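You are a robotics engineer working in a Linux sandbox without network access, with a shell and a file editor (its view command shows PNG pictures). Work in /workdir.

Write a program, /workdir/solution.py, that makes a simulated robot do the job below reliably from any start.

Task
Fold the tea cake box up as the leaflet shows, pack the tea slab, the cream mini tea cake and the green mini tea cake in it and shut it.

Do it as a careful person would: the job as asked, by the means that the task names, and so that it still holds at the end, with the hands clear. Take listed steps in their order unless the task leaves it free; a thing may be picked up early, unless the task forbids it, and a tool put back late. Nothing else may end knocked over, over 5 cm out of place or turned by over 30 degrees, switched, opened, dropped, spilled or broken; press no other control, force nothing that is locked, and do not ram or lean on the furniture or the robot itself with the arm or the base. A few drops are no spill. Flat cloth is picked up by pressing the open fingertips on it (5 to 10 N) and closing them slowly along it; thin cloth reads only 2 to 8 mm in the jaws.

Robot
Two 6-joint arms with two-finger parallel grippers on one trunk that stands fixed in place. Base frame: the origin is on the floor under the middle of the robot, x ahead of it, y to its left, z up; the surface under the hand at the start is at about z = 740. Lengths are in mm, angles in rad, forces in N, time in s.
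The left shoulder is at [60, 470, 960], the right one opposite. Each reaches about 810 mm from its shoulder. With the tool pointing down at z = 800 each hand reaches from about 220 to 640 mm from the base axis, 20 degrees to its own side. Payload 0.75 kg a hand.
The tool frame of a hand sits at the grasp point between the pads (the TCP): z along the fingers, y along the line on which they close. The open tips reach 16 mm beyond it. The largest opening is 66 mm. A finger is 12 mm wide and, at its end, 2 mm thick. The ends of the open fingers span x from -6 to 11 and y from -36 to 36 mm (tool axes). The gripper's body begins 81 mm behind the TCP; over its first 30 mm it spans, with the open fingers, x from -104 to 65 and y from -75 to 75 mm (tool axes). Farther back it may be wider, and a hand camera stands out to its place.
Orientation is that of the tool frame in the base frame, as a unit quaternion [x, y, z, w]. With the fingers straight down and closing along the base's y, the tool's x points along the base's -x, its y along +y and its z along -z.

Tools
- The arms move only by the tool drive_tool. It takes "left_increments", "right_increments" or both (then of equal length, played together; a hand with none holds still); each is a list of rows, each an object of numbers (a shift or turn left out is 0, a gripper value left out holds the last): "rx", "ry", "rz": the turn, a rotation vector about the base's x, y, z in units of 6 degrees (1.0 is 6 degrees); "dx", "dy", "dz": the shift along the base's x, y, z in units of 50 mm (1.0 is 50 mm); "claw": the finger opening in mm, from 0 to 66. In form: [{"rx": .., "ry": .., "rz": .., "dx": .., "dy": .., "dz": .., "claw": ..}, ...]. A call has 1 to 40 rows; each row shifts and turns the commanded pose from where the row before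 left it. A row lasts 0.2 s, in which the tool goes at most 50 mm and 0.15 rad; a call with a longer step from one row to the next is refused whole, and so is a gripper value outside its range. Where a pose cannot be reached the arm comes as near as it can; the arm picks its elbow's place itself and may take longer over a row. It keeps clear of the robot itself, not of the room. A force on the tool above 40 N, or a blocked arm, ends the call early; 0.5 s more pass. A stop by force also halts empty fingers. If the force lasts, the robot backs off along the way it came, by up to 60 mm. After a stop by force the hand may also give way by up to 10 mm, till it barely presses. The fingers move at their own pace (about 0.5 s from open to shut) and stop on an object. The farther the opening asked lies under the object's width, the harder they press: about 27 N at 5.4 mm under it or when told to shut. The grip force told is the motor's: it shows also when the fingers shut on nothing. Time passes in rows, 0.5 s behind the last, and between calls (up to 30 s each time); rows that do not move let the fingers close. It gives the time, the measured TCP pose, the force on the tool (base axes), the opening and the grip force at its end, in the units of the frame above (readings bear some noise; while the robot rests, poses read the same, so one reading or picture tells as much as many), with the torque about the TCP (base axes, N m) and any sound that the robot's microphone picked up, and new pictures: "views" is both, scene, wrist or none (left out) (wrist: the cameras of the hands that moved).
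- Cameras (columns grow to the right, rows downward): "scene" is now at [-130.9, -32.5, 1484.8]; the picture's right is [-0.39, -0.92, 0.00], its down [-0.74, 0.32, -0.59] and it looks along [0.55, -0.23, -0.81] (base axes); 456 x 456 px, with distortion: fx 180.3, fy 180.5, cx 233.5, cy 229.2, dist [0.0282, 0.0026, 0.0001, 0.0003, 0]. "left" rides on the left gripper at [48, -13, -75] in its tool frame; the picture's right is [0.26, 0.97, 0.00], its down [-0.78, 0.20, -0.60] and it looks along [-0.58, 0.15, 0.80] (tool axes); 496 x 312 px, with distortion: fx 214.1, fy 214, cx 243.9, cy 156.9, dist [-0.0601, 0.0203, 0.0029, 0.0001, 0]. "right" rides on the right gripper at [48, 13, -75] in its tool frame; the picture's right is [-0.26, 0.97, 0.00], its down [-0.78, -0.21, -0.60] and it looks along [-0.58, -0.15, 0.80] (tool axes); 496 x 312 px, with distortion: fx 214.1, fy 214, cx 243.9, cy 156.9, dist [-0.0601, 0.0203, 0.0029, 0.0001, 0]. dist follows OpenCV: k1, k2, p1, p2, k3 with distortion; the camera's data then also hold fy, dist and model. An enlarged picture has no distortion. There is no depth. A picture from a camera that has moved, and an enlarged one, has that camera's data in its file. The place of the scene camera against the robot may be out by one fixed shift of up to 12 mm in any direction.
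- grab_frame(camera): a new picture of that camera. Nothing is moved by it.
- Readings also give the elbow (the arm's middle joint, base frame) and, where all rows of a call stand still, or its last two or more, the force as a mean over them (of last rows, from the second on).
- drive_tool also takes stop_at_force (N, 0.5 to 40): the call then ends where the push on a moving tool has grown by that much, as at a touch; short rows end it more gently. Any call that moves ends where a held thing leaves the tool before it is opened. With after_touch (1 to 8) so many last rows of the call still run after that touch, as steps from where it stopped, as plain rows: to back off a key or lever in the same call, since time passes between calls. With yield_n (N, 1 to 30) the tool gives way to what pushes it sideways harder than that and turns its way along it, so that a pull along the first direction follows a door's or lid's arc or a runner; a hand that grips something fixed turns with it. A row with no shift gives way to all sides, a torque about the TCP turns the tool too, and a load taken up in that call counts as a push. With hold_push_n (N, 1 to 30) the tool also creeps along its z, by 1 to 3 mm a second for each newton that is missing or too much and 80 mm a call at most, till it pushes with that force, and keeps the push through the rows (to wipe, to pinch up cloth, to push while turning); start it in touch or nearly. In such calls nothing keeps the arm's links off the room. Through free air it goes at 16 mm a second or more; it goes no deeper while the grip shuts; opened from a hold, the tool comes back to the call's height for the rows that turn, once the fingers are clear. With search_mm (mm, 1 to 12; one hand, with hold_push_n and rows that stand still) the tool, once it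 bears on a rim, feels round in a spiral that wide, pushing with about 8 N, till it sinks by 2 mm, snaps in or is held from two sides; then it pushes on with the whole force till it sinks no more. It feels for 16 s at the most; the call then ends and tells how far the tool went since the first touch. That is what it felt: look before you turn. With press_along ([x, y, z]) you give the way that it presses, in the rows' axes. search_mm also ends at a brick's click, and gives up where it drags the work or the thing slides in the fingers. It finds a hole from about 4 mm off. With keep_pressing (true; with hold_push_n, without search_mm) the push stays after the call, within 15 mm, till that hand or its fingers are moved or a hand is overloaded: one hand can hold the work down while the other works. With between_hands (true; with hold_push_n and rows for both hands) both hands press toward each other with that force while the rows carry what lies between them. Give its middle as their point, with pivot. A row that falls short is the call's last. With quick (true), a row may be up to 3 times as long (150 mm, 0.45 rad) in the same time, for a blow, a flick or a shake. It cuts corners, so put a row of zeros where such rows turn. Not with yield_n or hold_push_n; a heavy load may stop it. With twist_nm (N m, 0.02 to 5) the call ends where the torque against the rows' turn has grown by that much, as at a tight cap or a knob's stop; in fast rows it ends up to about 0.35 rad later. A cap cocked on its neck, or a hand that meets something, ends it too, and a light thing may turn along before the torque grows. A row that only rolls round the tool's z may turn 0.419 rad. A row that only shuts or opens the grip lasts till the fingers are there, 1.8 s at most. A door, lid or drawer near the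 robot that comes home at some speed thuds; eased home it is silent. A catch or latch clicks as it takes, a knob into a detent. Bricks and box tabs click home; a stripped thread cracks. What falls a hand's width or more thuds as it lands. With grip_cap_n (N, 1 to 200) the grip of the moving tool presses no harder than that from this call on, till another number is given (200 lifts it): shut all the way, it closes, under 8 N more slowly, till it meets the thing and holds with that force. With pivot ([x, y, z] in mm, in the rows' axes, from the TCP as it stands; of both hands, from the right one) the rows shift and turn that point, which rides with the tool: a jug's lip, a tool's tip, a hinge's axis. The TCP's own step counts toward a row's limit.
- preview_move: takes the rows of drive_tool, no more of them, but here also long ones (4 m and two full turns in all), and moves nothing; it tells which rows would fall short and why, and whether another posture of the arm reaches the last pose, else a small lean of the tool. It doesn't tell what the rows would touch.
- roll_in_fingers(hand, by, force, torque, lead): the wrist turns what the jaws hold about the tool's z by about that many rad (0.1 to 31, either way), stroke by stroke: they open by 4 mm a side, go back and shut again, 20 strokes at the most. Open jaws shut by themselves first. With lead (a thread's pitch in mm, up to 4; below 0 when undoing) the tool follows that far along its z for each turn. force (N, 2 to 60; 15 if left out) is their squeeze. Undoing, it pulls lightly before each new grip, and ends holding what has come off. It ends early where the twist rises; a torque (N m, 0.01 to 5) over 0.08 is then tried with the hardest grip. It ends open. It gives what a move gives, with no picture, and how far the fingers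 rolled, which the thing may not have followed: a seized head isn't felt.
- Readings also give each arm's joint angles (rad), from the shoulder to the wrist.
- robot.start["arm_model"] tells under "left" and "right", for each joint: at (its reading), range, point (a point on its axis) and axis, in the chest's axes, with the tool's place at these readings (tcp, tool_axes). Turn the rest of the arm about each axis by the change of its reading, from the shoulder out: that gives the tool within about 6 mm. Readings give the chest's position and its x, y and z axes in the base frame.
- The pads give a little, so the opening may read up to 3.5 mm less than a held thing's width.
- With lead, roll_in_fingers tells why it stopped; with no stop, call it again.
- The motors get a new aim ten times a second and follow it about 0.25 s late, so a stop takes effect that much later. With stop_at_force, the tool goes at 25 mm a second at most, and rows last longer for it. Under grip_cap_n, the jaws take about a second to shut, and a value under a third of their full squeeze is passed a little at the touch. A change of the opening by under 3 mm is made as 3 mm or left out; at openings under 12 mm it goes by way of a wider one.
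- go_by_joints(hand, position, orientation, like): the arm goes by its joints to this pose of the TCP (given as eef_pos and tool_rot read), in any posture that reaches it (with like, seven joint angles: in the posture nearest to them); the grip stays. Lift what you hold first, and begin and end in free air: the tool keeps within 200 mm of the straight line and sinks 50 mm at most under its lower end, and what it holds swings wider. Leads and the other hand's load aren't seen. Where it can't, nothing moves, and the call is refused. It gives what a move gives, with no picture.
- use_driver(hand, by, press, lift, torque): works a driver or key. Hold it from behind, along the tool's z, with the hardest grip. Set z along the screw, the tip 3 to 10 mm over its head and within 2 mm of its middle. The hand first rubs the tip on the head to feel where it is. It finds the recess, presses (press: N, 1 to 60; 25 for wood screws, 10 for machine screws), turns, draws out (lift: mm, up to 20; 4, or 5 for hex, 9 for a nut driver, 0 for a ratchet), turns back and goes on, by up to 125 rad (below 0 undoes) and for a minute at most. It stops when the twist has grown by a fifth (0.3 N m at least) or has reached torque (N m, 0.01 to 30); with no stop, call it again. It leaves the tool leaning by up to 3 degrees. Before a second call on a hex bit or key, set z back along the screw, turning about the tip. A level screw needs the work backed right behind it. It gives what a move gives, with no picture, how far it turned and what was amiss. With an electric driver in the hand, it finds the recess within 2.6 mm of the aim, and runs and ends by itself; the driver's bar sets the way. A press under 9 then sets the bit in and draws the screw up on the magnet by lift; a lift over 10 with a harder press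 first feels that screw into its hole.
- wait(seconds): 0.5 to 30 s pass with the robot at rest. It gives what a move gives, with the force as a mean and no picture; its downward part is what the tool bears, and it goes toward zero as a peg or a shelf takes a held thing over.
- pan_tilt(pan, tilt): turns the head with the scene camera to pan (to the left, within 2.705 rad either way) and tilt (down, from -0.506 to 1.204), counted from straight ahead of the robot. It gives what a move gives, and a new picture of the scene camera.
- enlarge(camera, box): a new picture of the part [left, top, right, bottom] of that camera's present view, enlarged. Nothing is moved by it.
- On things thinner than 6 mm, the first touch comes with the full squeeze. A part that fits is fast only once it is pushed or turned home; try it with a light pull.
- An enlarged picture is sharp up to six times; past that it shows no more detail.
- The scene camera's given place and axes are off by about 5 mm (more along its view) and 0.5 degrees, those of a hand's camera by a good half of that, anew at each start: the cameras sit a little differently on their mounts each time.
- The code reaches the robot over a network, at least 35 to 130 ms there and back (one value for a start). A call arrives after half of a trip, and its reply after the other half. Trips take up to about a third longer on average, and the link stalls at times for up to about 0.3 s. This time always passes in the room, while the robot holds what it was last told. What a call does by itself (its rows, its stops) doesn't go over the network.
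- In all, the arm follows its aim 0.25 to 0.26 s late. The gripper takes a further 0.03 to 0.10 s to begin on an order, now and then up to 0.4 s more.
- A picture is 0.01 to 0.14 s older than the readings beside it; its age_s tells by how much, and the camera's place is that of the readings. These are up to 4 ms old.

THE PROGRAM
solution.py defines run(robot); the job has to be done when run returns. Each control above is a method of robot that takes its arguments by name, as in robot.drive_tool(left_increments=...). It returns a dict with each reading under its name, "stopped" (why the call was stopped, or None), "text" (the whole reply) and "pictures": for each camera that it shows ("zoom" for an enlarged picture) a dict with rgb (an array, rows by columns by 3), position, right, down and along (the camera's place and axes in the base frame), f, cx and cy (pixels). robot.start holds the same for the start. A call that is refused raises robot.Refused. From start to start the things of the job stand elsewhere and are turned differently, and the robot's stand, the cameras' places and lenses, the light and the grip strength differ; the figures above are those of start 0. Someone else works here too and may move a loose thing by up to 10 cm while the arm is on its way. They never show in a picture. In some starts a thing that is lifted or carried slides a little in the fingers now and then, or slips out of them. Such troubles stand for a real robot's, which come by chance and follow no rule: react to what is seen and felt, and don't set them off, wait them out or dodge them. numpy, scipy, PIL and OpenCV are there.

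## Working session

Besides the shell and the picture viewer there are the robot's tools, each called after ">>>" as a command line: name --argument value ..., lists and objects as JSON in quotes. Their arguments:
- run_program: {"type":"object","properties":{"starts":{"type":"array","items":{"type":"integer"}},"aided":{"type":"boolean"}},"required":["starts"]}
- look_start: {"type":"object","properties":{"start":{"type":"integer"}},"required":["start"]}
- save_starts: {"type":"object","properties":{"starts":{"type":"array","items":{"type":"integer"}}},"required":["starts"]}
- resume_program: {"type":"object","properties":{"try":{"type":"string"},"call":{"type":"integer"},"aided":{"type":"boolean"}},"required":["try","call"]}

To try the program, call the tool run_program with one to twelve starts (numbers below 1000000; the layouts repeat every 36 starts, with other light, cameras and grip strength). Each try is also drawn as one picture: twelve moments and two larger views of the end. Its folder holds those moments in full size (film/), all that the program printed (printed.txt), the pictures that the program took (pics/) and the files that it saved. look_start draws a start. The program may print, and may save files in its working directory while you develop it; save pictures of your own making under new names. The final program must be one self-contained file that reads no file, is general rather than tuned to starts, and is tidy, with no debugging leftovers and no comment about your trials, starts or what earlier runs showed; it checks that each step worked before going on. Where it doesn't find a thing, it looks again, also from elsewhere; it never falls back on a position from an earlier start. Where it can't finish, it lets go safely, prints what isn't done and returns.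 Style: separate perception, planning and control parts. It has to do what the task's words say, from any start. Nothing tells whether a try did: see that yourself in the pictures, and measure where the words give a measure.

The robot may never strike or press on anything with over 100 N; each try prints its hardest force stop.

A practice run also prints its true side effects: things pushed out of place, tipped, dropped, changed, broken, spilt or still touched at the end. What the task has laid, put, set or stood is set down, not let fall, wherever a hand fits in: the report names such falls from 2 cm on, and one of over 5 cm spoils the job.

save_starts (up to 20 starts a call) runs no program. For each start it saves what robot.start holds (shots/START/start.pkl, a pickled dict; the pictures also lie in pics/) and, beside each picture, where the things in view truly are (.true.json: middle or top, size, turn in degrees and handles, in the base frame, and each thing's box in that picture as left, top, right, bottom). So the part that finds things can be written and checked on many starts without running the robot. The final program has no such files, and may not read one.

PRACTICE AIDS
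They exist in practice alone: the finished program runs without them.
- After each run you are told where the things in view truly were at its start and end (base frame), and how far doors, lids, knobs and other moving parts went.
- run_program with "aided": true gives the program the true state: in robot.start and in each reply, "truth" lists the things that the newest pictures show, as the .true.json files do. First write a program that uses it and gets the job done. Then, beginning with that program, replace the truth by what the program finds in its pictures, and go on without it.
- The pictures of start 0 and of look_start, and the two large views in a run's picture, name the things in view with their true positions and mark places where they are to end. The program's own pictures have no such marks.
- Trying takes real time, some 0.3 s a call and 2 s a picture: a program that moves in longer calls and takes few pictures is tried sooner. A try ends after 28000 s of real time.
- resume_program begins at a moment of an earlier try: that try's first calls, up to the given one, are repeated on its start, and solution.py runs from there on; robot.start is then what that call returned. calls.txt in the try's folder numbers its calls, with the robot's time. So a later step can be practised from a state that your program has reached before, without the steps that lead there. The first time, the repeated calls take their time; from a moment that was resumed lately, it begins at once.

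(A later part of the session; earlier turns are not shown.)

View /workdir/runs/056_start1/film.png

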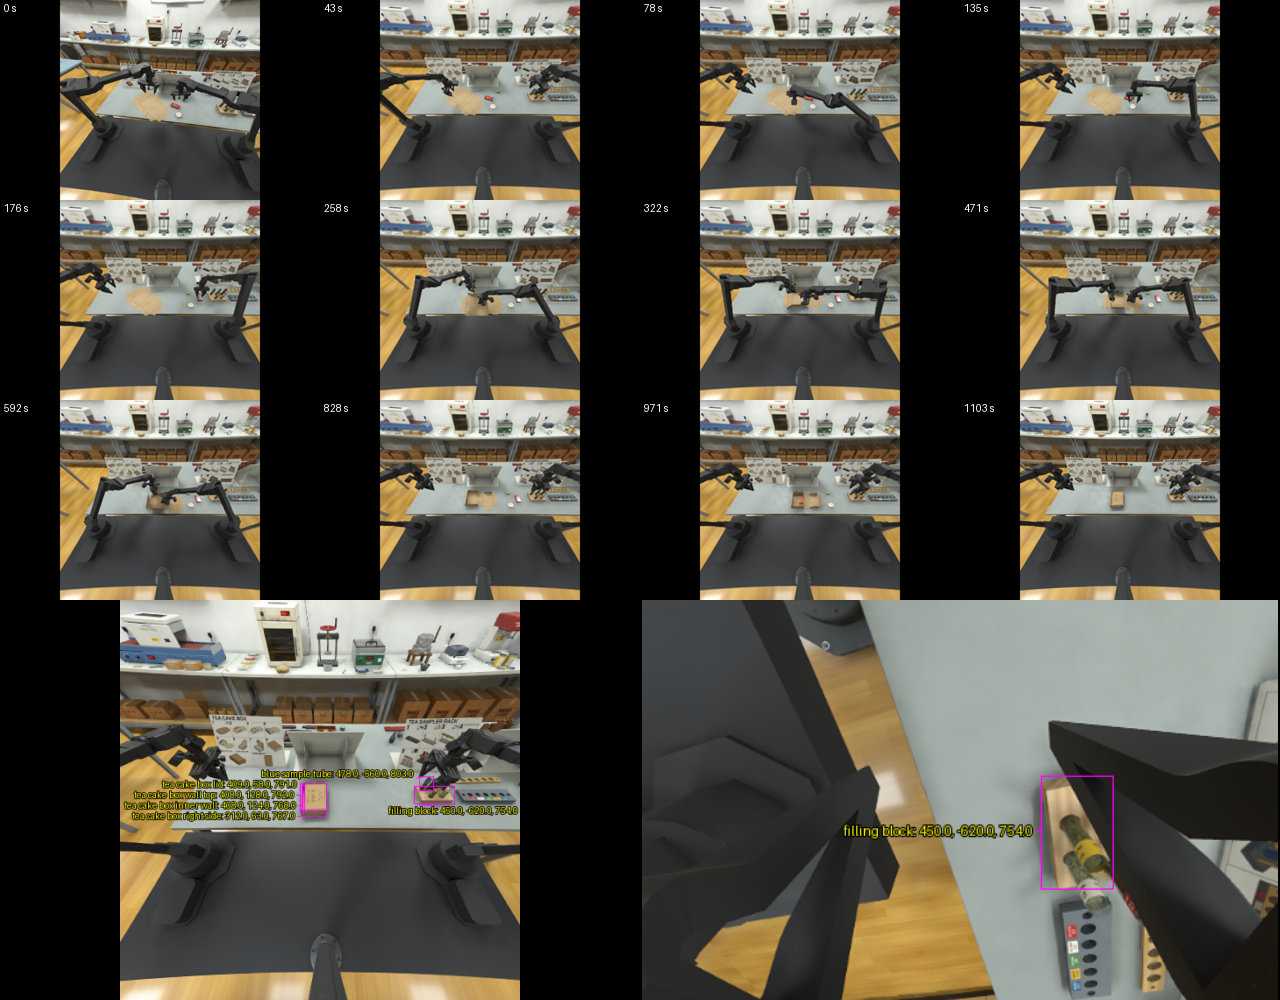

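```bash
cd /workdir; cat > dev/l.sh <<'EOF'
#!/bin/bash
# l.sh RUN FROMSTEP TOSTEP [maxlines] : compact log
awk "/=== $2 /,/=== $3 /" runs/$1/log.txt | grep -v -E "^ *[0-9]+ (confirm|station|  t<confirm [01]|  s<pin [01]|STOP stopped in row [0-9]+ \(.*held thing)" | sed -E 's/ +$//; s/  +/ /g' | cut -c1-170 | head -${4:-100}
EOF
chmod +x dev/l.sh; dev/l.sh 056_start1 9 10; echo; dev/l.sh 056_start5 9 10 28; echo; dev/l.sh 056_start8 9 10 26
```

```text
241 === 9 roll the front wall over the ears t=570
244 pin R[-7,-32,3] e[-3,4,1] F[0,-3,28] o0
246 nudge_wall L[119,17,76] e[2,2,0] F[0,-1,-4] o66 FS=81 box=[382, 49, -1]
247 nudge_wall L[-117,13,76] e[0,-2,0] F[0,0,-2] o66 NS=84
248 grip L[58,124,33] e[0,1,1] F[0,-1,3] o45
249 grip L[58,123,32] e[0,0,0] F[0,-1,5] o2 top=8 inn=82
250 lift_front_wall L[58,115,54] e[0,1,0] F[0,0,2] o66 fw=13 inn=67
251 raise_front_wall L[58,52,70] e[0,3,1] F[-2,5,4] o66 NS=81 FS=74 fw=82 Nfe=88 top=9 Ffe=87
252 roll_inner_wall L[62,46,54] e[4,-1,6] F[-2,2,7] o52 FS=75 fw=89 Nfe=89 inn=72 Ffe=97
253 roll_inner_wall L[62,46,51] e[4,0,4] F[-2,2,7] o52 inn=76
254 roll_inner_wall L[62,46,49] e[4,-1,2] F[0,0,10] o53 FS=77 inn=80 Ffe=99
255 roll_inner_wall L[62,44,46] e[4,-3,2] F[2,-3,13] o52 FS=78 fw=91 Nfe=96 inn=83 Ffe=101
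256 roll_inner_wall L[62,44,44] e[4,-3,3] F[1,-3,15] o51 FS=80 Nfe=102 inn=86 Ffe=102
257 roll_inner_wall L[62,44,42] e[4,-4,2] F[4,-2,18] o49 FS=81 inn=90
258 roll_inner_wall L[62,44,41] e[4,-3,3] F[2,-1,17] o48 NS=82 FS=82 inn=93 Ffe=101
259 roll_inner_wall L[62,45,39] e[4,-4,2] F[0,-1,18] o47 Nfe=101 inn=96 Ffe=100
260 roll_inner_wall L[47,58,11] e[-11,9,-24] F[-1,0,1] o45 NS=87 FS=87 fw=90 Nfe=90 top=17 inn=129 Ffe=90
262 roll_inner_wall L[46,60,3] e[-12,2,-17] F[-7,4,13] o25 top=33 inn=126 box=[383, 52, 0]
266 grip R[-77,44,34] e[5,-14,-20] F[8,13,23] o0 NS=88 FS=88 top=46 inn=123 box=[390, 57, -2] TILT 1
267 grip L[55,70,6] e[-3,4,-3] F[2,-3,-2] o9 top=58 inn=121 box=[390, 56, -2] TILT 1
268 latch L[56,67,6] e[-2,1,-3] F[5,-5,-3] o30 Nw=1 Fbe=93 NS=86 FS=87 top=37 inn=117 box=[373, 61, 0] TILT 1
269 grip R[-78,23,3] e[4,-35,-51] F[3,-1,12] o0 box=[373, 61, 0] TILT 1
270 grip L[55,70,7] e[-3,4,-2] F[1,-2,0] o9 NS=88 FS=88 top=57 inn=122 box=[370, 57, -2] TILT 1
271 latch L[55,68,8] e[-3,2,-1] F[0,-1,-1] o31 top=44 inn=119
272 grip R[-80,21,3] e[2,-36,-52] F[1,-4,16] o0 top=43
273 grip L[56,70,8] e[-2,4,-1] F[2,-2,0] o8 top=58 inn=122
274 latch L[56,67,8] e[-2,1,-1] F[-1,0,-2] o31 top=44 inn=118
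281 t<look 0.90/376 [363.3 49.2 -5.7] err [ 0.3 -0.8 0.3] fw=52(50) FS=81(80) NS=83(84) NS=84 FS=80 fw=50 Nfe=82 top=24 inn=73 Ffe=79 box=[363, 50, -6]
288 drag L[4,-25,1] e[1,2,-2] F[0,1,5] o0 R[22,-225,3] e[-1,4,0] F[-4,0,10] o0 box=[374, 51, -3]
290 t<look 0.92/396 [373.4 50.1 -2.6] err [ 0.4 -0.9 0.4]
293 pin R[-2,-34,3] e[2,2,0] F[0,-1,27] o0
295 nudge_wall L[117,15,76] e[0,0,0] F[1,-1,-3] o66
296 nudge_wall L[-117,14,78] e[0,-1,2] F[1,0,-4] o66
297 raise_front_wall L[54,49,69] e[-4,0,-1] F[-2,4,3] o66 NS=81 fw=85 Nfe=89 Ffe=102
298 roll_inner_wall L[59,52,45] e[1,5,-3] F[-3,5,3] o52 fw=78 Nfe=87 top=26 inn=76 Ffe=87
299 roll_inner_wall L[59,51,38] e[1,4,-3] F[-3,4,4] o49 NS=83 FS=83 fw=83 Nfe=88 inn=85 Ffe=88
300 roll_inner_wall L[57,51,31] e[-1,2,-3] F[-3,4,2] o44 NS=85 FS=85 fw=86 top=29 inn=95
301 roll_inner_wall L[55,52,25] e[-3,0,-4] F[-4,4,3] o37 NS=86 FS=86 fw=88 Nfe=89 top=32 inn=104
302 roll_inner_wall L[56,54,21] e[-2,-1,-3] F[-5,5,2] o30 fw=89 top=36 inn=111 Ffe=90
303 roll_inner_wall L[56,56,21] e[-2,-1,-1] F[-6,6,6] o25 top=39 inn=115
305 roll_inner_wall L[56,61,15] e[-2,0,-4] F[-6,6,5] o19 NS=87 FS=87 fw=90 top=45 inn=122
309 grip R[-84,54,51] e[-2,-3,-3] F[0,0,33] o0 NS=88 FS=88 top=70 inn=102 box=[374, 53, -3]
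310 grip L[58,66,10] e[0,0,1] F[4,-5,-1] o8 top=72 inn=108
311 latch L[58,66,10] e[0,0,1] F[2,-2,-1] o30 top=85 inn=96 HEARD click, click
318 t<look 0.99/381 [373.8 53.1 -2.9] err [ 0.8 -0.9 0.1] fw=89(89) FS=90(89) NS=88(89) fw=89
318 === 10 fold the far wing t=751

198 === 9 roll the front wall over the ears t=489
201 pin R[-7,-32,4] e[-3,4,1] F[-2,-2,26] o0
203 nudge_wall L[117,17,76] e[0,2,0] F[-1,0,-4] o66 FS=80
204 nudge_wall L[-118,16,77] e[-1,1,1] F[0,1,-3] o66 NS=83
205 grip L[58,126,34] e[0,3,2] F[0,-1,1] o45 box=[378, 51, 0]
206 grip L[58,124,34] e[0,1,2] F[2,-4,4] o2 top=7 inn=82
207 lift_front_wall L[60,116,55] e[2,2,1] F[2,-1,2] o66 fw=13 top=8 inn=67
208 raise_front_wall L[59,53,71] e[1,5,1] F[0,3,3] o66 NS=80 fw=80 Nfe=87 FS=73 top=9 inn=68 Ffe=86
209 roll_inner_wall L[63,47,54] e[5,0,6] F[-2,2,8] o52 fw=88 Nfe=89 FS=74 inn=75 Ffe=99
210 roll_inner_wall L[63,47,53] e[5,0,5] F[2,-1,8] o52 inn=76
211 roll_inner_wall L[63,47,51] e[5,0,4] F[1,0,10] o52 FS=76 inn=79 Ffe=100
212 roll_inner_wall L[63,45,48] e[5,-1,2] F[2,-2,13] o53 fw=90 FS=77 inn=81 Ffe=103
213 roll_inner_wall L[63,44,46] e[5,-3,3] F[1,-2,17] o52 fw=91 Nfe=95 FS=79 inn=84 Ffe=106
214 roll_inner_wall L[62,44,46] e[4,-3,4] F[2,-3,18] o50 Nfe=98 FS=80 inn=85
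215 roll_inner_wall L[63,44,44] e[5,-3,3] F[2,-2,18] o50 Nfe=99 FS=81 inn=88 Ffe=107
216 roll_inner_wall L[63,44,43] e[5,-3,4] F[3,-4,18] o50 inn=90
217 roll_inner_wall L[63,44,42] e[5,-3,3] F[1,-3,17] o49 FS=83 inn=92
218 roll_inner_wall L[62,44,41] e[4,-3,3] F[1,-2,17] o48 NS=81 Nfe=97 FS=84 inn=94 Ffe=106
219 roll_inner_wall L[47,59,13] e[-11,11,-24] F[-4,2,6] o44 NS=86 Nfe=90 FS=86 top=20 inn=128 Ffe=90
221 roll_inner_wall L[44,61,5] e[-14,3,-16] F[-7,5,8] o24 top=37 inn=124 box=[376, 53, 1]
226 grip R[-66,24,11] e[16,-34,-43] F[9,5,14] o0 bw=1 NS=87 Nw=1 FS=88 top=49 inn=122 box=[386, 56, -1] TILT 5
227 grip L[56,64,15] e[-2,-2,6] F[-4,0,2] o8 top=58 box=[384, 53, -2] TILT 5
228 latch L[56,63,15] e[-2,-3,6] F[-1,-1,1] o30 fw=90 top=45 inn=120 box=[383, 53, -2] TILT 4
229 grip R[-67,21,6] e[15,-37,-49] F[5,1,15] o0 box=[383, 53, -2] TILT 4
230 grip L[55,64,15] e[-3,-2,6] F[-2,-1,4] o8 top=58 inn=122 box=[382, 53, -2] TILT 5
231 latch L[55,63,15] e[-3,-3,6] F[-5,2,0] o30 top=46 inn=119 box=[382, 53, -2] TILT 4
232 grip R[-69,20,5] e[13,-37,-49] F[4,-1,15] o0 box=[381, 53, -2] TILT 4
233 grip L[54,63,14] e[-4,-3,5] F[-3,1,2] o8 top=58 inn=122 box=[380, 53, -2] TILT 4

225 === 9 roll the front wall over the ears t=561
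228 pin R[-4,-33,3] e[0,3,1] F[-2,-2,23] o0
230 nudge_wall L[115,16,78] e[-2,1,2] F[0,0,-3] o66 FS=83
231 nudge_wall L[-120,13,79] e[-3,-2,3] F[0,0,-3] o66 NS=85
232 grip L[57,123,35] e[-1,0,3] F[0,-1,3] o45
233 grip L[55,123,34] e[-3,0,2] F[-3,1,3] o2 top=8 inn=82
234 lift_front_wall L[56,114,56] e[-2,0,2] F[0,0,2] o66 FS=82 fw=15 inn=67
235 raise_front_wall L[56,50,73] e[-2,1,3] F[0,3,2] o66 FS=76 NS=83 fw=84 Nfe=88 Ffe=88
236 roll_inner_wall L[57,43,61] e[-1,-4,13] F[-6,7,18] o50 fw=92 inn=68 Nfe=102 Ffe=96
237 roll_inner_wall L[57,45,63] e[-1,-2,11] F[1,0,12] o53 fw=89 Nfe=89 Ffe=91
238 roll_inner_wall L[57,48,64] e[-1,1,10] F[1,1,14] o55 fw=85 Ffe=88
239 roll_inner_wall L[52,58,48] e[-6,11,-7] F[0,1,3] o53 FS=77 fw=68 top=3 inn=95 Nfe=85 Ffe=83
241 roll_inner_wall L[46,58,25] e[-12,11,-22] F[-4,4,2] o52 fw=56 top=7 inn=85 Nfe=82 Ffe=79
242 roll_inner_wall L[46,57,17] e[-12,5,-10] F[-10,10,16] o44 NS=81 fw=72 top=8 inn=93 Nfe=86 Ffe=98
243 roll_inner_wall L[47,55,14] e[-11,-3,-7] F[-9,8,15] o44 FS=80 fw=80 Nfe=87 Ffe=108
244 roll_inner_wall L[47,56,11] e[-11,-2,-9] F[-8,7,17] o43 FS=81 top=9 inn=94
245 roll_inner_wall L[48,57,7] e[-10,-2,-13] F[-5,4,14] o42
246 roll_inner_wall L[48,59,6] e[-10,-2,-13] F[-6,5,14] o42
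247 roll_inner_wall L[48,59,6] e[-10,-2,-13] F[-6,6,16] o42 FS=82
248 roll_inner_wall L[48,59,6] e[-10,-2,-13] F[-5,5,15] o42
249 roll_inner_wall L[48,59,6] e[-10,-2,-13] F[-7,8,17] o42
250 roll_inner_wall L[48,59,6] e[-10,-2,-13] F[-8,7,18] o42
251 roll_inner_wall L[48,59,6] e[-10,-2,-13] F[-7,7,16] o42
251 TROUBLE the inner wall does not go down
258 t<look 0.94/443 [350.6 39.1 -3.1] err [-4.4 -1.9 -0.1] fw=47(47) FS=83(82) NS=81(81) fw=47 inn=85 Nfe=82 Ffe=80 box=[355, 41, -3]
261 pin R[-7,-34,3] e[-3,2,0] F[-1,-2,27] o0
```

```bash
cd /workdir; wc -l src/*.py; cat src/e_job.py
```

```text
  292 src/a_geometry.py
  416 src/b_perception.py
  246 src/c_planning.py
  195 src/d_control.py
  426 src/d_moves.py
  285 src/e_job.py
 1860 total

# ---------------------------------------------------------------------------------------------------------------------
# The job
# ---------------------------------------------------------------------------------------------------------------------

def apart(pose, other):
    """How far apart two poses of a thing are, with a degree counted as 2 mm."""
    return np.linalg.norm(pose[:2] - other[:2]) + 2 * abs(wrapped(pose[2] - other[2], 180))


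class Job:
    """The steps of the job. Each one is tried until a look with the hands clear shows that it is done."""

    TRIES = 5

    def __init__(self, robot):
        self.belief = Belief()
        self.eyes, self.moves, self.bench = Eyes(robot, self.belief), Moves(robot, self.belief), None
        self.teas = [Tea(name) for name in ('tea slab', 'cream cake', 'green cake')]

    def steps(self):
        ears = [Ear(f'{end} {side} ear') for end in ENDS for side in ('back', 'front')]
        return [('find the things', self.prepare),
                *((f'fold the {end} side wall', self.fold, CREASES[end + ' side']) for end in ENDS),
                *((f'fold the {ear.panel} in', self.fold_ear, ear) for ear in ears),
                ('bend the inner wall up', self.fold, BEGUN_CREASE),
                ('crease the inner wall', self.fold, CREASES['inner wall']),
                ('roll the front wall over the ears', self.build_front),
                *((f'fold the {panel}', self.fold, CREASES[panel]) for panel in ('far wing', 'near wing', 'flap')),
                *((f'pack the {tea.name}', self.pack, tea) for tea in self.teas),
                ('shut the lid', self.shut)]

    @property
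    def box(self):
        return self.belief.box()

    def achieve(self, action, done, *details):
        """Repeat an action, with the number of the try, until `done` says that it has worked."""
        reason = 'it did not hold'
        for attempt in range(self.TRIES):
            try:
                action(attempt, *details)
                self.moves.lift_clear()
            except Trouble as trouble:
                reason = trouble
                self.moves.let_go()
                self.moves.lift_clear()
            if done():
                return
        raise Trouble(reason)

    def look(self, *panels):
        """Park the hands, find the box again and measure the folds of these panels."""
        close_ups = [self.eyes.wrist(hand) for hand in self.moves.hands if panels and hand.aim()[0][2] < TABLE + 200]
        self.moves.park()
        if not self.eyes.track_box(panels, close_ups):
            self.eyes.find_box(panels, close_ups)
        return self.box.folds

    def confirm(self, hand):
        """With the hands poised, make sure that the box still lies where they were sent."""
        self.moves.go()
        before = self.belief['pose']
        if not (self.eyes.track_box() or self.eyes.sight_box(hand)) or apart(before, self.belief['pose']) > 15:
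            raise Trouble('the box has moved')

    def pin(self, hand, holder, spot, force=Moves.HOLD):
        """Hold the blank down with one hand, and see from the other one where it now lies."""
        self.confirm(hand)
        self.moves.hold(holder, spot, force)
        self.moves.go()
        self.belief.loosen('pose', (1.5, 1.5, 0.5))
        if not self.eyes.sight_box(hand):
            self.confirm(hand)

    def prepare(self):
        self.moves.park()
        self.eyes.find_box()
        for hand in self.moves.hands:
            self.calibrate(hand)
        self.eyes.find_tea(*self.teas)
        self.bench = Bench(self.eyes.survey().not_table(self.box, self.teas))

    def calibrate(self, hand):
        """Look at the flat blank from many sides, to learn where the hand truly is."""
        for _ in range(self.TRIES):
            before, sighted = copy.deepcopy(self.belief), 0
            for point, rot in calibration_views(hand.side, self.box):
                hand.swing(point, rot, 66)
                hand.shift(NONE, rows=2)
                self.moves.go()
                sighted += self.eyes.sight_box(hand, tries=8)
            self.look()
            if sighted > 3 and apart(before['pose'], self.belief['pose']) < 25:
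                return
            self.belief.adopt(before)
            self.eyes.find_box()
        raise Trouble(f'the {hand.name} camera does not make out the box')

    def station(self, work):
        """Slide the box to where there is room for a piece of work."""
        for drags in range(8):
            goal = self.bench.station(work, self.box)
            if goal is None:
                return
            if not drags:
                self.clear_lane()
            spots = self.bench.drag_spots(self.box, goal)
            hands = [hand for hand in self.moves.hands if hand.name in spots]
            for hand in hands:
                self.moves.poise_to_hold(hand, *spots[hand.name])
            self.confirm(hands[0])
            for hand in hands:
                self.moves.hold(hand, spots[hand.name][0], 8)
            self.moves.go()
            self.moves.drag(hands, goal if len(hands) > 1 else vec(*goal[:2], self.box.pose[2]))
            self.belief.guess('pose', goal)
            self.look()
        raise Trouble('the box cannot be brought within reach')

    def others(self, tea):
        return [other for other in self.teas if other is not tea]

    def clear_lane(self):
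        """Set aside any tea that the blank would run into."""
        loose = [tea for tea in self.teas if not self.bench.inside(tea, self.box)]
        self.eyes.refind_tea(*loose)
        for tea in sorted(loose, key=lambda tea: tea.pose[1]):
            def done():
                self.look()
                self.eyes.refind_tea(tea)
                return not self.bench.in_the_way(tea)

            if self.bench.in_the_way(tea):
                self.achieve(self.set_aside, done, tea)

    def fold(self, crease):
        panels = [crease.panel] + [name for name in NAMES if PANELS[name][0] == crease.panel and 'ear' in name]
        if crease.panel == 'inner wall':
            panels = ['front wall', 'inner wall', 'far side', 'near side']
        self.achieve(self.try_fold, lambda: self.look(*panels)[crease.panel] >= crease.least, crease)

    def try_fold(self, _, crease):
        moves = self.moves
        hand, holder = moves.pair(crease.hand)
        self.station(crease.panel)
        moves.poise(hand, crease.tip, crease.start, crease.rot, crease.opening)
        if crease is BEGUN_CREASE:
            moves.poise(holder, HEEL, crease.held_at, BEGUN_HOLD, 0, height=90)
        else:
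            moves.poise_to_hold(holder, crease.held_at)
        self.pin(hand, holder, crease.held_at)
        hinge = moves.touch_down(hand, crease)
        if self.box.folds[crease.panel] < 7 or not crease.over:
            hinge = moves.pry(hand, holder, crease, hinge)
        if crease.over:
            moves.push_over(hand, holder, crease, hinge)
        self.belief.guess(crease.panel, crease.springs_to, 5)
        if crease.panel == 'inner wall':
            self.belief.guess('wall top', crease.springs_to / 9 - 1, 2)

    def fold_ear(self, ear):
        self.achieve(self.try_ear, lambda: self.look(ear.wall, ear.panel, ear.wall)[ear.panel] >= ear.least, ear)

    def try_ear(self, _, ear):
        moves = self.moves
        hand, holder = moves.pair(ear.hand)
        self.station(ear.station)
        fresh = self.box.folds[ear.panel] < 60
        moves.poise(hand, ear.tip, ear.sweep(-80), ear.rot, 66)
        moves.poise_to_hold(holder, ear.held_at)
        self.pin(hand, holder, ear.held_at, 12)
        if fresh:
            moves.swing_ear(hand, ear)
            self.belief.guess(ear.panel, 85, 5)
        if not (fresh and ear.front):
            moves.pinch_ear(hand, ear)
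        if ear.front:
            moves.nudge_wall(hand, ear)

    def build_front(self):
        self.achieve(self.try_front, lambda: self.look('front wall', 'far side', 'near side')['front wall'] > 83)

    def try_front(self, _):
        moves, x, spot = self.moves, 58, (-4, -36)
        self.station('inner wall')
        start = self.box.folds['front wall']
        moves.poise(moves.left, TIP, (x, 123), attitude(0), 66, height=110)
        moves.poise_to_hold(moves.right, spot, 32)
        self.pin(moves.left, moves.right, spot, 24)
        for end in ENDS:
            if self.box.folds[end + ' side'] < 83:
                moves.nudge_wall(moves.left, Ear(end + ' front ear'))
        if start < 30:
            moves.lift_front_wall(x)
        moves.raise_front_wall(x, start)
        moves.roll_inner_wall(x)
        if moves.latch(x) > 1:
            for panel, fold in LATCHED.items():
                self.belief.guess(panel, fold, 1.5)

    def set_aside(self, _, tea):
        self.carry(tea, lambda: self.bench.spots_aside(tea, self.others(tea)), 28)

    def pack(self, tea):
        def done():
            self.look()
            self.eyes.refind_tea(tea)
            return self.bench.inside(tea, self.box)

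        self.achieve(self.try_pack, done, tea)

    def try_pack(self, attempt, tea):
        self.station('inside')
        self.eyes.refind_tea(tea)

        def spots():
            return self.bench.spots_in(self.box, tea, self.others(tea))

        if self.bench.transfer(tea, spots(), 66, self.box, self.others(tea)):
            self.carry(tea, spots, 66)
        else:
            self.set_aside(attempt, tea)

    def carry(self, tea, spots, height):
        """Take a piece of tea to the best of some spots, looking closely before both the grip and the release."""
        moves, hand = self.moves, self.moves.right
        transfer = self.bench.transfer(tea, spots(), height, self.box, self.others(tea))
        if transfer is None:
            raise Trouble(f'the hand has no way to the {tea.name}')
        planned = tea.pose
        moves.poise_over(tea, transfer.take)
        moves.over(tea.pose, transfer.take, 35)
        moves.go()
        if not self.eyes.track_tea(tea, self.eyes.wrist(hand)) or apart(planned, tea.pose) > 25:
            raise Trouble(f'the {tea.name} has moved')
        moves.take(tea, turnd(Z, 0 if tea.round else tea.pose[2] - planned[2]) @ transfer.take, height)
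        moves.over(transfer.spot, transfer.put, height, pace=20)
        moves.go()
        if not moves.holds(tea):
            raise Trouble(f'the {tea.name} slipped out of the fingers')
        spot, held = transfer.spot, hand.where()[0] - GRIP_HEIGHT * Z
        tea.pose = vec(*held[:2], spot[2], held[2])
        self.eyes.track_tea(tea, self.eyes.wrist(hand), (4, 4, 4, 2))
        offset = vec(*tea.pose[:2], tea.pose[3]) - held
        moves.set_down(tea, spot, offset, self.box.along(0, 8 * (height > 50), 0))
        tea.pose, tea.level = spot, spot[3]

    def shut(self):
        def done():
            folds = self.look('back wall', 'lid')
            return folds['back wall'] > 80 and folds['lid'] > 84

        self.achieve(self.try_shut, done)

    def try_shut(self, _):
        moves = self.moves
        self.station('inside')
        moves.poise(moves.left, TIP, (0, 55), attitude(0, -90, 45), 0, height=100)
        moves.poise(moves.right, TIP, (0, -280), attitude(0, 90, 28), 34)
        self.confirm(moves.right)
        moves.brace_front()
        moves.go()
        self.belief.loosen('pose', (1.5, 1.5, 0.5))
        self.eyes.sight_box(moves.right)
        moves.lift_lid()
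        moves.raise_lid(27)
        moves.tip_lid()
        moves.tuck_flap()
        for panel, fold in SHUT.items():
            self.belief.guess(panel, fold, 2)


def run(robot):
    job = Job(robot)
    steps = job.steps()
    for number, (_, step, *details) in enumerate(steps):
        try:
            step(*details)
        except Trouble as trouble:
            job.moves.let_go()
            job.moves.park()
            print(f'Stopped, because {trouble}. Not done:', '; '.join(what for what, *_ in steps[number:]))
            return
    print('The box is folded, packed and shut.')
```

```bash
cd /workdir; cat src/d_moves.py
```

```text
class Moves:
    """What the hands do with the box and the tea."""

    HOLD = 18  # the push that pins the blank down
    FULL_GRIP = 200

    def __init__(self, robot, belief):
        self.belief, self.driver = belief, Driver(robot, belief)
        self.left, self.right = self.hands = self.driver.hands

    @property
    def box(self):
        return self.belief.box()

    def pair(self, name):
        """The hand of this name, and the other one."""
        return self.hands[::SIDES[name]]

    def go(self, **options):
        self.driver.go(**options)

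    def grip(self, hand, force):
        self.go()
        hand.jaws(0, rows=8 if force < 8 else 6)
        self.go(grip_cap_n=force)

    def rise(self, hand, height):
        """Stop pushing and go straight up, as far as the arm can."""
        if hand.force.any():
            hand.push(NONE, rows=2)
        point, rot = hand.aim()
        for goal in np.arange(TABLE + height, point[2], -10):
            if hand.room(vec(*point[:2], goal), rot) > 0.025:
                return hand.line(vec(*point[:2], goal), pace=20)
        return None

    def lift_clear(self):
        for hand in self.hands:
            self.rise(hand, 110)
        self.go()

    def park(self, *hands):
        """Take the hands out of the way and out of the scene camera's view."""
        for hand in hands or self.hands:
            self.rise(hand, 110)
            hand.tip, home = TIP, vec(330, 400 * hand.side, 990)
            if np.linalg.norm(hand.aim()[0] - home) > 20:
                hand.swing(home, from_own_side(hand.side, 10))
        self.go()
        if self.driver.unsure and not hands:
            self.driver.zero()

    def let_go(self):
        """Give up the move in hand: stop pushing, and open the jaws if they may be on something."""
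        self.driver.forget()
        for hand in self.hands:
            hand.shift(NONE, force=NONE, claw=hand.opening + 20 if hand.opening > 1.5 else None, rows=4)

    def poise(self, hand, tip, point, rot, opening, height=80):
        """Bring a point of the fingers over a place on the box."""
        box = self.box
        self.rise(hand, 70)
        hand.tip = tip
        hand.swing(box.at(*point[:2], height), box.rot @ rot, opening)

    def poise_to_hold(self, hand, spot, lean=28):
        self.poise(hand, HEEL, spot, self.box.rot.T @ from_own_side(hand.side, lean), 0)

    def hold(self, hand, spot, force=HOLD):
        """Come down on the flat card from above and pin it to the table."""
        box = self.box
        hand.line(box.at(*spot, max(15, hand.aim()[0][2] - TABLE)))
        hand.line(box.at(*spot, 15))
        hand.line(box.at(*spot, CARD), pace=4)
        hand.push(-force * Z)

    def drag(self, hands, goal, pace=12):
        """Slide the box over the table under the fingertips that press on it."""
        box, way = self.box, goal - self.box.pose
        grips = [box.local(hand.aim()[0]) for hand in hands]
        count = 2 + int((np.linalg.norm(way[:2]) + 3 * abs(way[2])) / pace)
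        for t in np.arange(1, count + 1) / count:
            x, y, yaw = box.pose + way * t
            for hand, grip in zip(hands, grips):
                point = vec(x, y, TABLE) + turnd(Z, yaw) @ grip
                hand.to(point, force=-8 * Z + 3.5 * unit(point - hand.aim()[0]))
        for hand in hands:
            hand.push(-8 * Z, rows=2)
        self.go()

    def touch_down(self, hand, crease):
        """Set the biting fingertip on the table beyond a panel's edge. Gives the crease's place at the height felt."""
        start = self.box.at(*crease.start)
        hand.line(vec(*start[:2], hand.aim()[0][2]))
        hand.line(start + 12 * Z)
        hand.line(start - 2.5 * Z, pace=3)
        hand.push(-4 * Z, rows=2)
        self.go()
        return vec(*self.box.at(*crease.hinge)[:2], hand.where()[0][2])

    def bite(self, hand, holder, crease, hinge, force, seat=0.0):
        """Slide the fingertip against the panel's edge, pressing it down with `seat` so that it bites at the foot."""
        way = self.box.along(*crease.way)
        hand.line(hinge + (crease.length + 8) * way, force=-2 * Z)
        hand.line(hinge + (crease.length - 1) * way, force=-3 * way - 1.5 * Z, rows=4)
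        hand.push(-3 * way - seat * Z, rows=2)
        hand.line(hinge + crease.length * way, force=-force * way - seat * Z, rows=3)
        holder.push(-self.HOLD * Z + force / 2 * way, rows=9)
        self.go()

    def pry(self, hand, holder, crease, hinge):
        """Lift a flat panel by the friction on its edge, so that it keeps a gap that a fingertip can enter.
        Gives the crease's place as felt at the edge."""
        way, length = self.box.along(*crease.way), crease.length
        self.bite(hand, holder, crease, hinge, crease.bite, seat=6)
        hinge = hinge + np.clip((hand.where()[0] - hinge) @ way - length, -4, 4) * way
        hand.push(-crease.bite * way - 2 * Z, rows=1)
        for angle in (0, *range(2, 15, 3), *range(17, crease.up + 18, 4)):
            lift = crease.lift * np.interp(angle, [0, 10, 30], [0, 0.62, 0.95])
            bite = crease.bite * np.interp(angle, [29, 49], [1, 0.55])
            hand.to(hinge + length * ray(way, angle), force=lift * ray(way, angle + 90) - bite * ray(way, 0.85 * angle))
            if angle > min(crease.up - 8, 28):
                self.go()
                edge = hand.where()[0] - hinge
                if np.hypot(edge @ way, edge[2]) < length - 9:
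                    raise Trouble('the fingertip slipped off the edge')
                if edge @ ray(way, crease.up + 90) > 0:
                    break
        holder.push(-self.HOLD * Z, rows=2)
        hand.line(hinge + (length + 3) * ray(way, crease.up - 8), force=NONE, rows=2)
        hand.line(hinge + (length + 10) * ray(way, crease.up / 2), rows=2)
        hand.line(hinge + (length + 8) * way, pace=3)
        return hinge

    def push_over(self, hand, holder, crease, hinge):
        """Push a panel far over, since the card springs back about half of the way."""
        way = self.box.along(*crease.way)

        def under(angle):
            radius = crease.length - np.interp(angle, [25, 60, 100, 150], [0, 12, 12, 9])
            return hinge + radius * ray(way, angle) + np.interp(angle, [90, 180], [0, 4]) * Z

        self.bite(hand, holder, crease, hinge, crease.chock)
        for angle in (2, 5, 9, 14, 20, 26, 33, *np.linspace(40, crease.over, (crease.over - 30) // 10)):
            push = (crease.lift * np.interp(angle, [0, 15, 30, 90], [0, 0.6, 0.9, 0.6]) * ray(way, angle + 90)
                    - np.interp(angle, crease.fade, [crease.chock, 0]) * ray(way, angle))
            hand.to(under(angle), force=push)
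            holder.push(-self.HOLD * Z - (push @ way) / 2 * way, rows=1)
        hand.push(crease.press * ray(way, crease.over + 90), rows=4)
        self.go()
        holder.push(-self.HOLD * Z, rows=2)
        hand.push(NONE, rows=2)
        for angle in np.arange(crease.over, crease.springs_to - 30, -15):
            hand.to(under(angle))
        hand.line(hinge + (crease.length * cosd(crease.springs_to - 30) + 12) * way + 95 * Z)
        self.go()

    def swing_ear(self, hand, ear):
        box = self.box
        hand.tip = ear.tip
        hand.line(box.at(*ear.sweep(-80)[:2], 70), box.rot @ ear.rot, claw=66)
        hand.line(box.at(*ear.sweep(-80)))
        for angle in (*range(-65, 51, 12), *range(60, 161, 10)):
            hand.to(box.at(*ear.sweep(angle)), force=-1.5 * (angle > 0) * box.along(*ear.signs * vec(cosd(angle), sind(angle), 0)))
        for angle in (145, 130, 115):
            hand.to(box.at(*ear.sweep(angle)), force=NONE)
        hand.shift(45 * Z)
        self.go()

    def pinch_ear(self, hand, ear):
        """Fold an ear flat against its side wall, so that it stays square."""
        box = self.box

        def jaws_at(angle, outer, up=0):
            point, opening = ear.squeeze(angle, outer)
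            hand.line(box.at(*point) + up * Z, box.rot @ ear.rot, claw=opening)

        hand.tip = TIP
        jaws_at(55, 132, up=48)
        jaws_at(55, 132)
        for angle in (65, 80, 95, 110, 120, 130, 140, 150, 160):
            jaws_at(angle, np.interp(angle, [90, 130, 160], [117.5, 109.5, 102.5]))
        hand.line(box.at(*ear.signs * vec(94, 21, 26)), claw=0, rows=6)
        self.go(grip_cap_n=10)
        for angle in (160, 145, 130, 115, 100, 85, 75):
            jaws_at(angle, 120)
        hand.shift(48 * Z)
        self.go()

    def nudge_wall(self, hand, ear):
        """Push a side wall upright again after its ears have drawn it outward."""
        box, sign = self.box, ear.signs[0]
        self.rise(hand, 74)
        hand.tip = ear.tip
        hand.line(box.at(sign * 127, 15, 74), box.rot @ ear.rot, claw=66)
        hand.line(box.at(sign * 127, 15, 32))
        hand.line(box.at(sign * 97.5, 15, 32), pace=6, force=box.along(-sign, 0, 0))
        hand.line(box.at(sign * 117, 15, 36), force=NONE)
        hand.shift(40 * Z)
        self.go()
        self.belief.guess(ear.wall, 84, 2)

    def lift_front_wall(self, x):
        """Pull the flat front wall up by the standing inner wall, so that it keeps a gap for a fingertip."""
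        box, hand = self.box, self.left
        hand.tip = TIP
        hand.line(box.at(x, 123, 75), box.rot @ attitude(0), claw=45)
        hand.line(box.at(x, 123, 32))
        self.grip(hand, self.FULL_GRIP)
        for angle in range(5, 46, 5):
            hand.to(box.at(x, 64.5 + 57 * cosd(angle), 31.4 + 57 * sind(angle)), force=5 * Z)
        hand.line(box.at(x, 114, 54), force=NONE)
        hand.jaws(66, rows=3)
        self.go()

    def straddle(self, x, outer, inner, **how):
        """Put the left fingertips at two places (y, z) across the front wall."""
        box, span = self.box, outer - inner
        self.left.tip = TIP
        self.left.line(box.at(x, *(outer + inner) / 2), box.rot @ attitude(0, -90, np.degrees(np.arctan2(-span[1], span[0]))),
                       claw=min(66, np.linalg.norm(span)), **how)

    def raise_front_wall(self, x, start):
        """Raise the front wall from the fold `start` with the outer finger; the inner one comes over the inner wall."""
        def jaws_at(angle, radius, back=0.0, **how):
            lean = np.interp(angle, [10, 40, 90], [30, 36, 48])
            outer = vec(66.5, 1.4) + radius * vec(cosd(angle), sind(angle)) + 3 * vec(sind(angle), -cosd(angle))
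            outer += back * vec(sind(lean), cosd(lean))
            self.straddle(x, outer, outer + 66 * vec(-cosd(lean), sind(lean)), **how)

        if start < 30:
            self.straddle(x, vec(144, 40), vec(79, 51))
            jaws_at(6, 70)
            first = 8
        else:
            first = start - 10
            jaws_at(first, 44, back=60)
        for angle in np.linspace(first, 88, 10):
            push = 3 * (angle > first) * self.box.along(0, -sind(angle), cosd(angle))
            jaws_at(angle, np.interp(angle, [10, 50], [50, 44]), force=push)
        self.go()

    def roll_inner_wall(self, x):
        """Press the inner wall down over the ears, keeping the inner fingertip near its free edge."""
        hand, root = self.left, vec(65.5, 57)

        def jaws_at(angle, force):
            inner = root + np.interp(angle, [55, 90], [46, 42]) * vec(-sind(angle), cosd(angle))
            self.straddle(x, vec(70, np.interp(angle, [55, 120, 180], [45, 30, 17])),
                          inner + 2.4 * vec(cosd(angle), sind(angle)), force=-force * Z, rows=2)

        def reached():
            self.go()
            point, rot = hand.where()
            y, z = self.box.local(point - rot[:, 1] * hand.opening / 2)[1:] - root
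            return np.degrees(np.arctan2(-y, z)) % 360

        for angle in (55, 70, 90):
            jaws_at(angle, 4 * (angle > 80))
        angle, force = reached(), 6
        for _ in range(14):
            if angle > 160:
                return
            jaws_at(min(178, angle + 12), force)
            before, angle = angle, reached()
            if angle < before + 7:
                force = min(force + 4, 20)
        raise Trouble('the inner wall does not go down')

    def latch(self, x):
        """The right hand presses the wall's top down while the left one pinches the tabs over their slots.
        Gives the number of clicks heard."""
        box, left, right = self.box, self.left, self.right
        left.line(box.at(x, 66, 9), box.rot @ attitude(0), pace=3, force=NONE, claw=16)
        self.rise(right, 70)
        right.line(box.at(-82, 57.5, 72), box.rot @ attitude(-85, 65, 20), claw=0)
        right.line(box.at(-82, 57.5, 62))
        self.driver.settle(right)
        self.driver.clicks = 0
        for force in (29, 31, 33):
            right.line(box.at(-82, 57.5, 54.5), force=-force * Z, rows=6)
            self.grip(left, self.FULL_GRIP)
            left.jaws(30)
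            self.go()
            if self.driver.clicks > 1:
                break
        right.push(NONE)
        left.jaws(60)
        self.park(right)
        return self.driver.clicks

    def over(self, pose, rot, height, **how):
        """Bring the right hand's pads to `height` above where they would hold a piece of tea at this pose."""
        self.right.line(vec(*pose[:2], pose[3] + GRIP_HEIGHT + height), rot, **how)

    def poise_over(self, tea, rot):
        self.right.tip = PADS
        self.right.swing(vec(*tea.pose[:2], TABLE + GRIP_HEIGHT + 75), rot, 66)
        self.go()

    def holds(self, tea):
        return tea.width - 9 < self.right.opening < tea.width + 5

    def take(self, tea, rot, height):
        """Pick a piece of tea up with a grip that leaves no dent."""
        self.over(tea.pose, rot, 24)
        self.driver.settle(self.right)
        self.over(tea.pose, rot, 0, pace=8)
        self.grip(self.right, 4.5)
        if not self.holds(tea):
            raise Trouble('the fingers missed it')
        self.over(tea.pose, rot, height, pace=12)

    def set_down(self, tea, spot, offset=NONE, slide=NONE):
        """Lower what the right hand holds onto a spot, coming in `slide` beside it, and let go.
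        `offset` is how far it lies off the middle of the pads."""
        hand, point = self.right, vec(*spot[:2], spot[3] + GRIP_HEIGHT) - offset
        hand.line(vec(*(point + slide)[:2], hand.aim()[0][2]))
        self.driver.settle(hand)
        hand.line(point + slide + 5 * Z, pace=10)
        hand.line(point + 3 * Z, pace=3)
        hand.line(point - Z, rows=2)
        hand.jaws(tea.width + 7)
        hand.shift(75 * Z, pace=10)
        self.go()

    def across(self, y, z):
        return self.box.at(0, y, z)

    def brace_front(self):
        """Pin the box down by the inner corner of its front wall."""
        self.left.line(self.across(53, 64))
        self.left.line(self.across(53, 51.5), pace=3)
        self.left.push(self.box.along(0, -1, -12))

    def lift_lid(self):
        """Pull the lid and the back wall up by the flap, so that they keep a gap for the fingers."""
        hand = self.right

        def pose(angle):
            lean = max(28 - angle, -13)
            return self.across(*BACK_HINGE + 174 * rearward(angle) + 17 * rearward(90 - lean)), self.box.rot @ attitude(0, 90, lean)

        point, rot = pose(0)
        hand.line(point - 70 * rot[:, 2], rot, claw=34)
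        hand.line(point)
        self.grip(hand, 15)
        for angle in (*range(3, 73, 3), *range(67, 31, -5)):
            hand.to(*pose(angle))
        hand.jaws(50)
        hand.shift(40 * Z)
        self.go()

    def raise_lid(self, start):
        """Push the lid and the back wall upright from underneath, beginning at the fold `start`."""
        hand, box = self.right, self.box

        def pose(angle, radius=150):
            lean = np.interp(angle, [55, 90], [62, 36])
            gap = 2 + 25 * np.tan(np.radians(max(0, 113 - lean - angle)))
            return self.across(*BACK_HINGE + radius * rearward(angle) + gap * rearward(angle - 90)), box.rot @ attitude(0, 90, lean)

        hand.line(self.across(-285, 180), box.rot @ attitude(0, 90, 15), claw=0)
        hand.line(*pose(start, 200))
        hand.line(*pose(start))
        for angle in np.linspace(start + 3, 90, 13):
            hand.to(*pose(angle), force=1.5 * box.along(0, *rearward(angle + 90)))
        self.go()

    def lower_lid(self, angle, force, brace=0.0, radius=None):
        """Queue a row that pushes the lid to this fold with the upper finger; the lower one backs the back wall."""
        radius = radius or np.interp(angle, [5, 45, 59, 60, 90], [98, 56, 46, 57, 61])
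        upper = LID_HINGE + radius * rearward(90 + angle) + 2 * rearward(angle)
        lean, opening = np.interp(angle, [60, 75, 90], [36, 23, 9]), np.interp(angle, [10, 35], [0, 66])
        self.right.to(self.across(*upper - opening / 2 * vec(cosd(lean), sind(lean))), self.box.rot @ attitude(0, 90, lean),
                      force=self.box.along(0, *force * rearward(angle + 180) + vec(brace, 0)), claw=opening)

    def tip_lid(self):
        """Bring the upright lid forward until its flap hangs over the front wall."""
        for angle in (*range(0, 31, 5), *range(33, 58, 3)):
            self.lower_lid(angle, 2 + angle / 30)
        self.go()
        if np.linalg.norm(self.right.lag()) > 14:
            raise Trouble('the lid jams')
        for radius in (46, 49, 52, 55, 57):
            self.lower_lid(60, 4, radius=radius)
        self.go()

    def tuck_flap(self):
        """The left hand turns the flap in behind the front wall while the right one presses the lid home."""
        left, right, box = self.left, self.right, self.box

        def on_flap(lid, fold):
            return self.across(*LID_HINGE + 123 * rearward(90 + lid) + 29 * rearward(90 + lid + fold) + 2.5 * rearward(lid + fold))

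        left.push(NONE, rows=2)
        for point in (self.across(76, 66), self.across(90, 105), on_flap(60, 40)):
            left.line(point)
        self.go()
        for fold in (*range(48, 81, 8), *range(85, 110, 4)):
            force = np.interp(fold, [55, 109], [0, 4.5])
            left.to(on_flap(60, fold), force=force * box.along(0, *rearward(240 + fold)))
            self.lower_lid(60, 4, 0.7 * force)
        self.go()
        for angle in range(62, 73, 2):
            self.lower_lid(angle, 4, 3.2)
            left.to(on_flap(angle, 109))
        for angle in (74, 76, 78):
            self.lower_lid(angle, 5, 3.2)
            left.to(self.across(53.5, 60), force=box.along(0, -4.5, -1))
        self.go()
        for share in (0.66, 0.33, 0):
            self.lower_lid(78, 5, 3.2 * share)
            left.to(self.across(61.5 - 8 * share, 61), force=box.along(0, -4.5 * share, 0))
        left.shift(box.along(0, 25, 8), pace=8)
        self.go()
        for angle in range(80, 91, 2):
            self.lower_lid(angle, 7)
        right.push(-12 * Z)
        self.go()
        right.push(NONE, rows=2)
        right.shift(box.along(0, -3, 8), pace=2)
        right.shift(box.along(0, -10, 50))
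        self.go()
```

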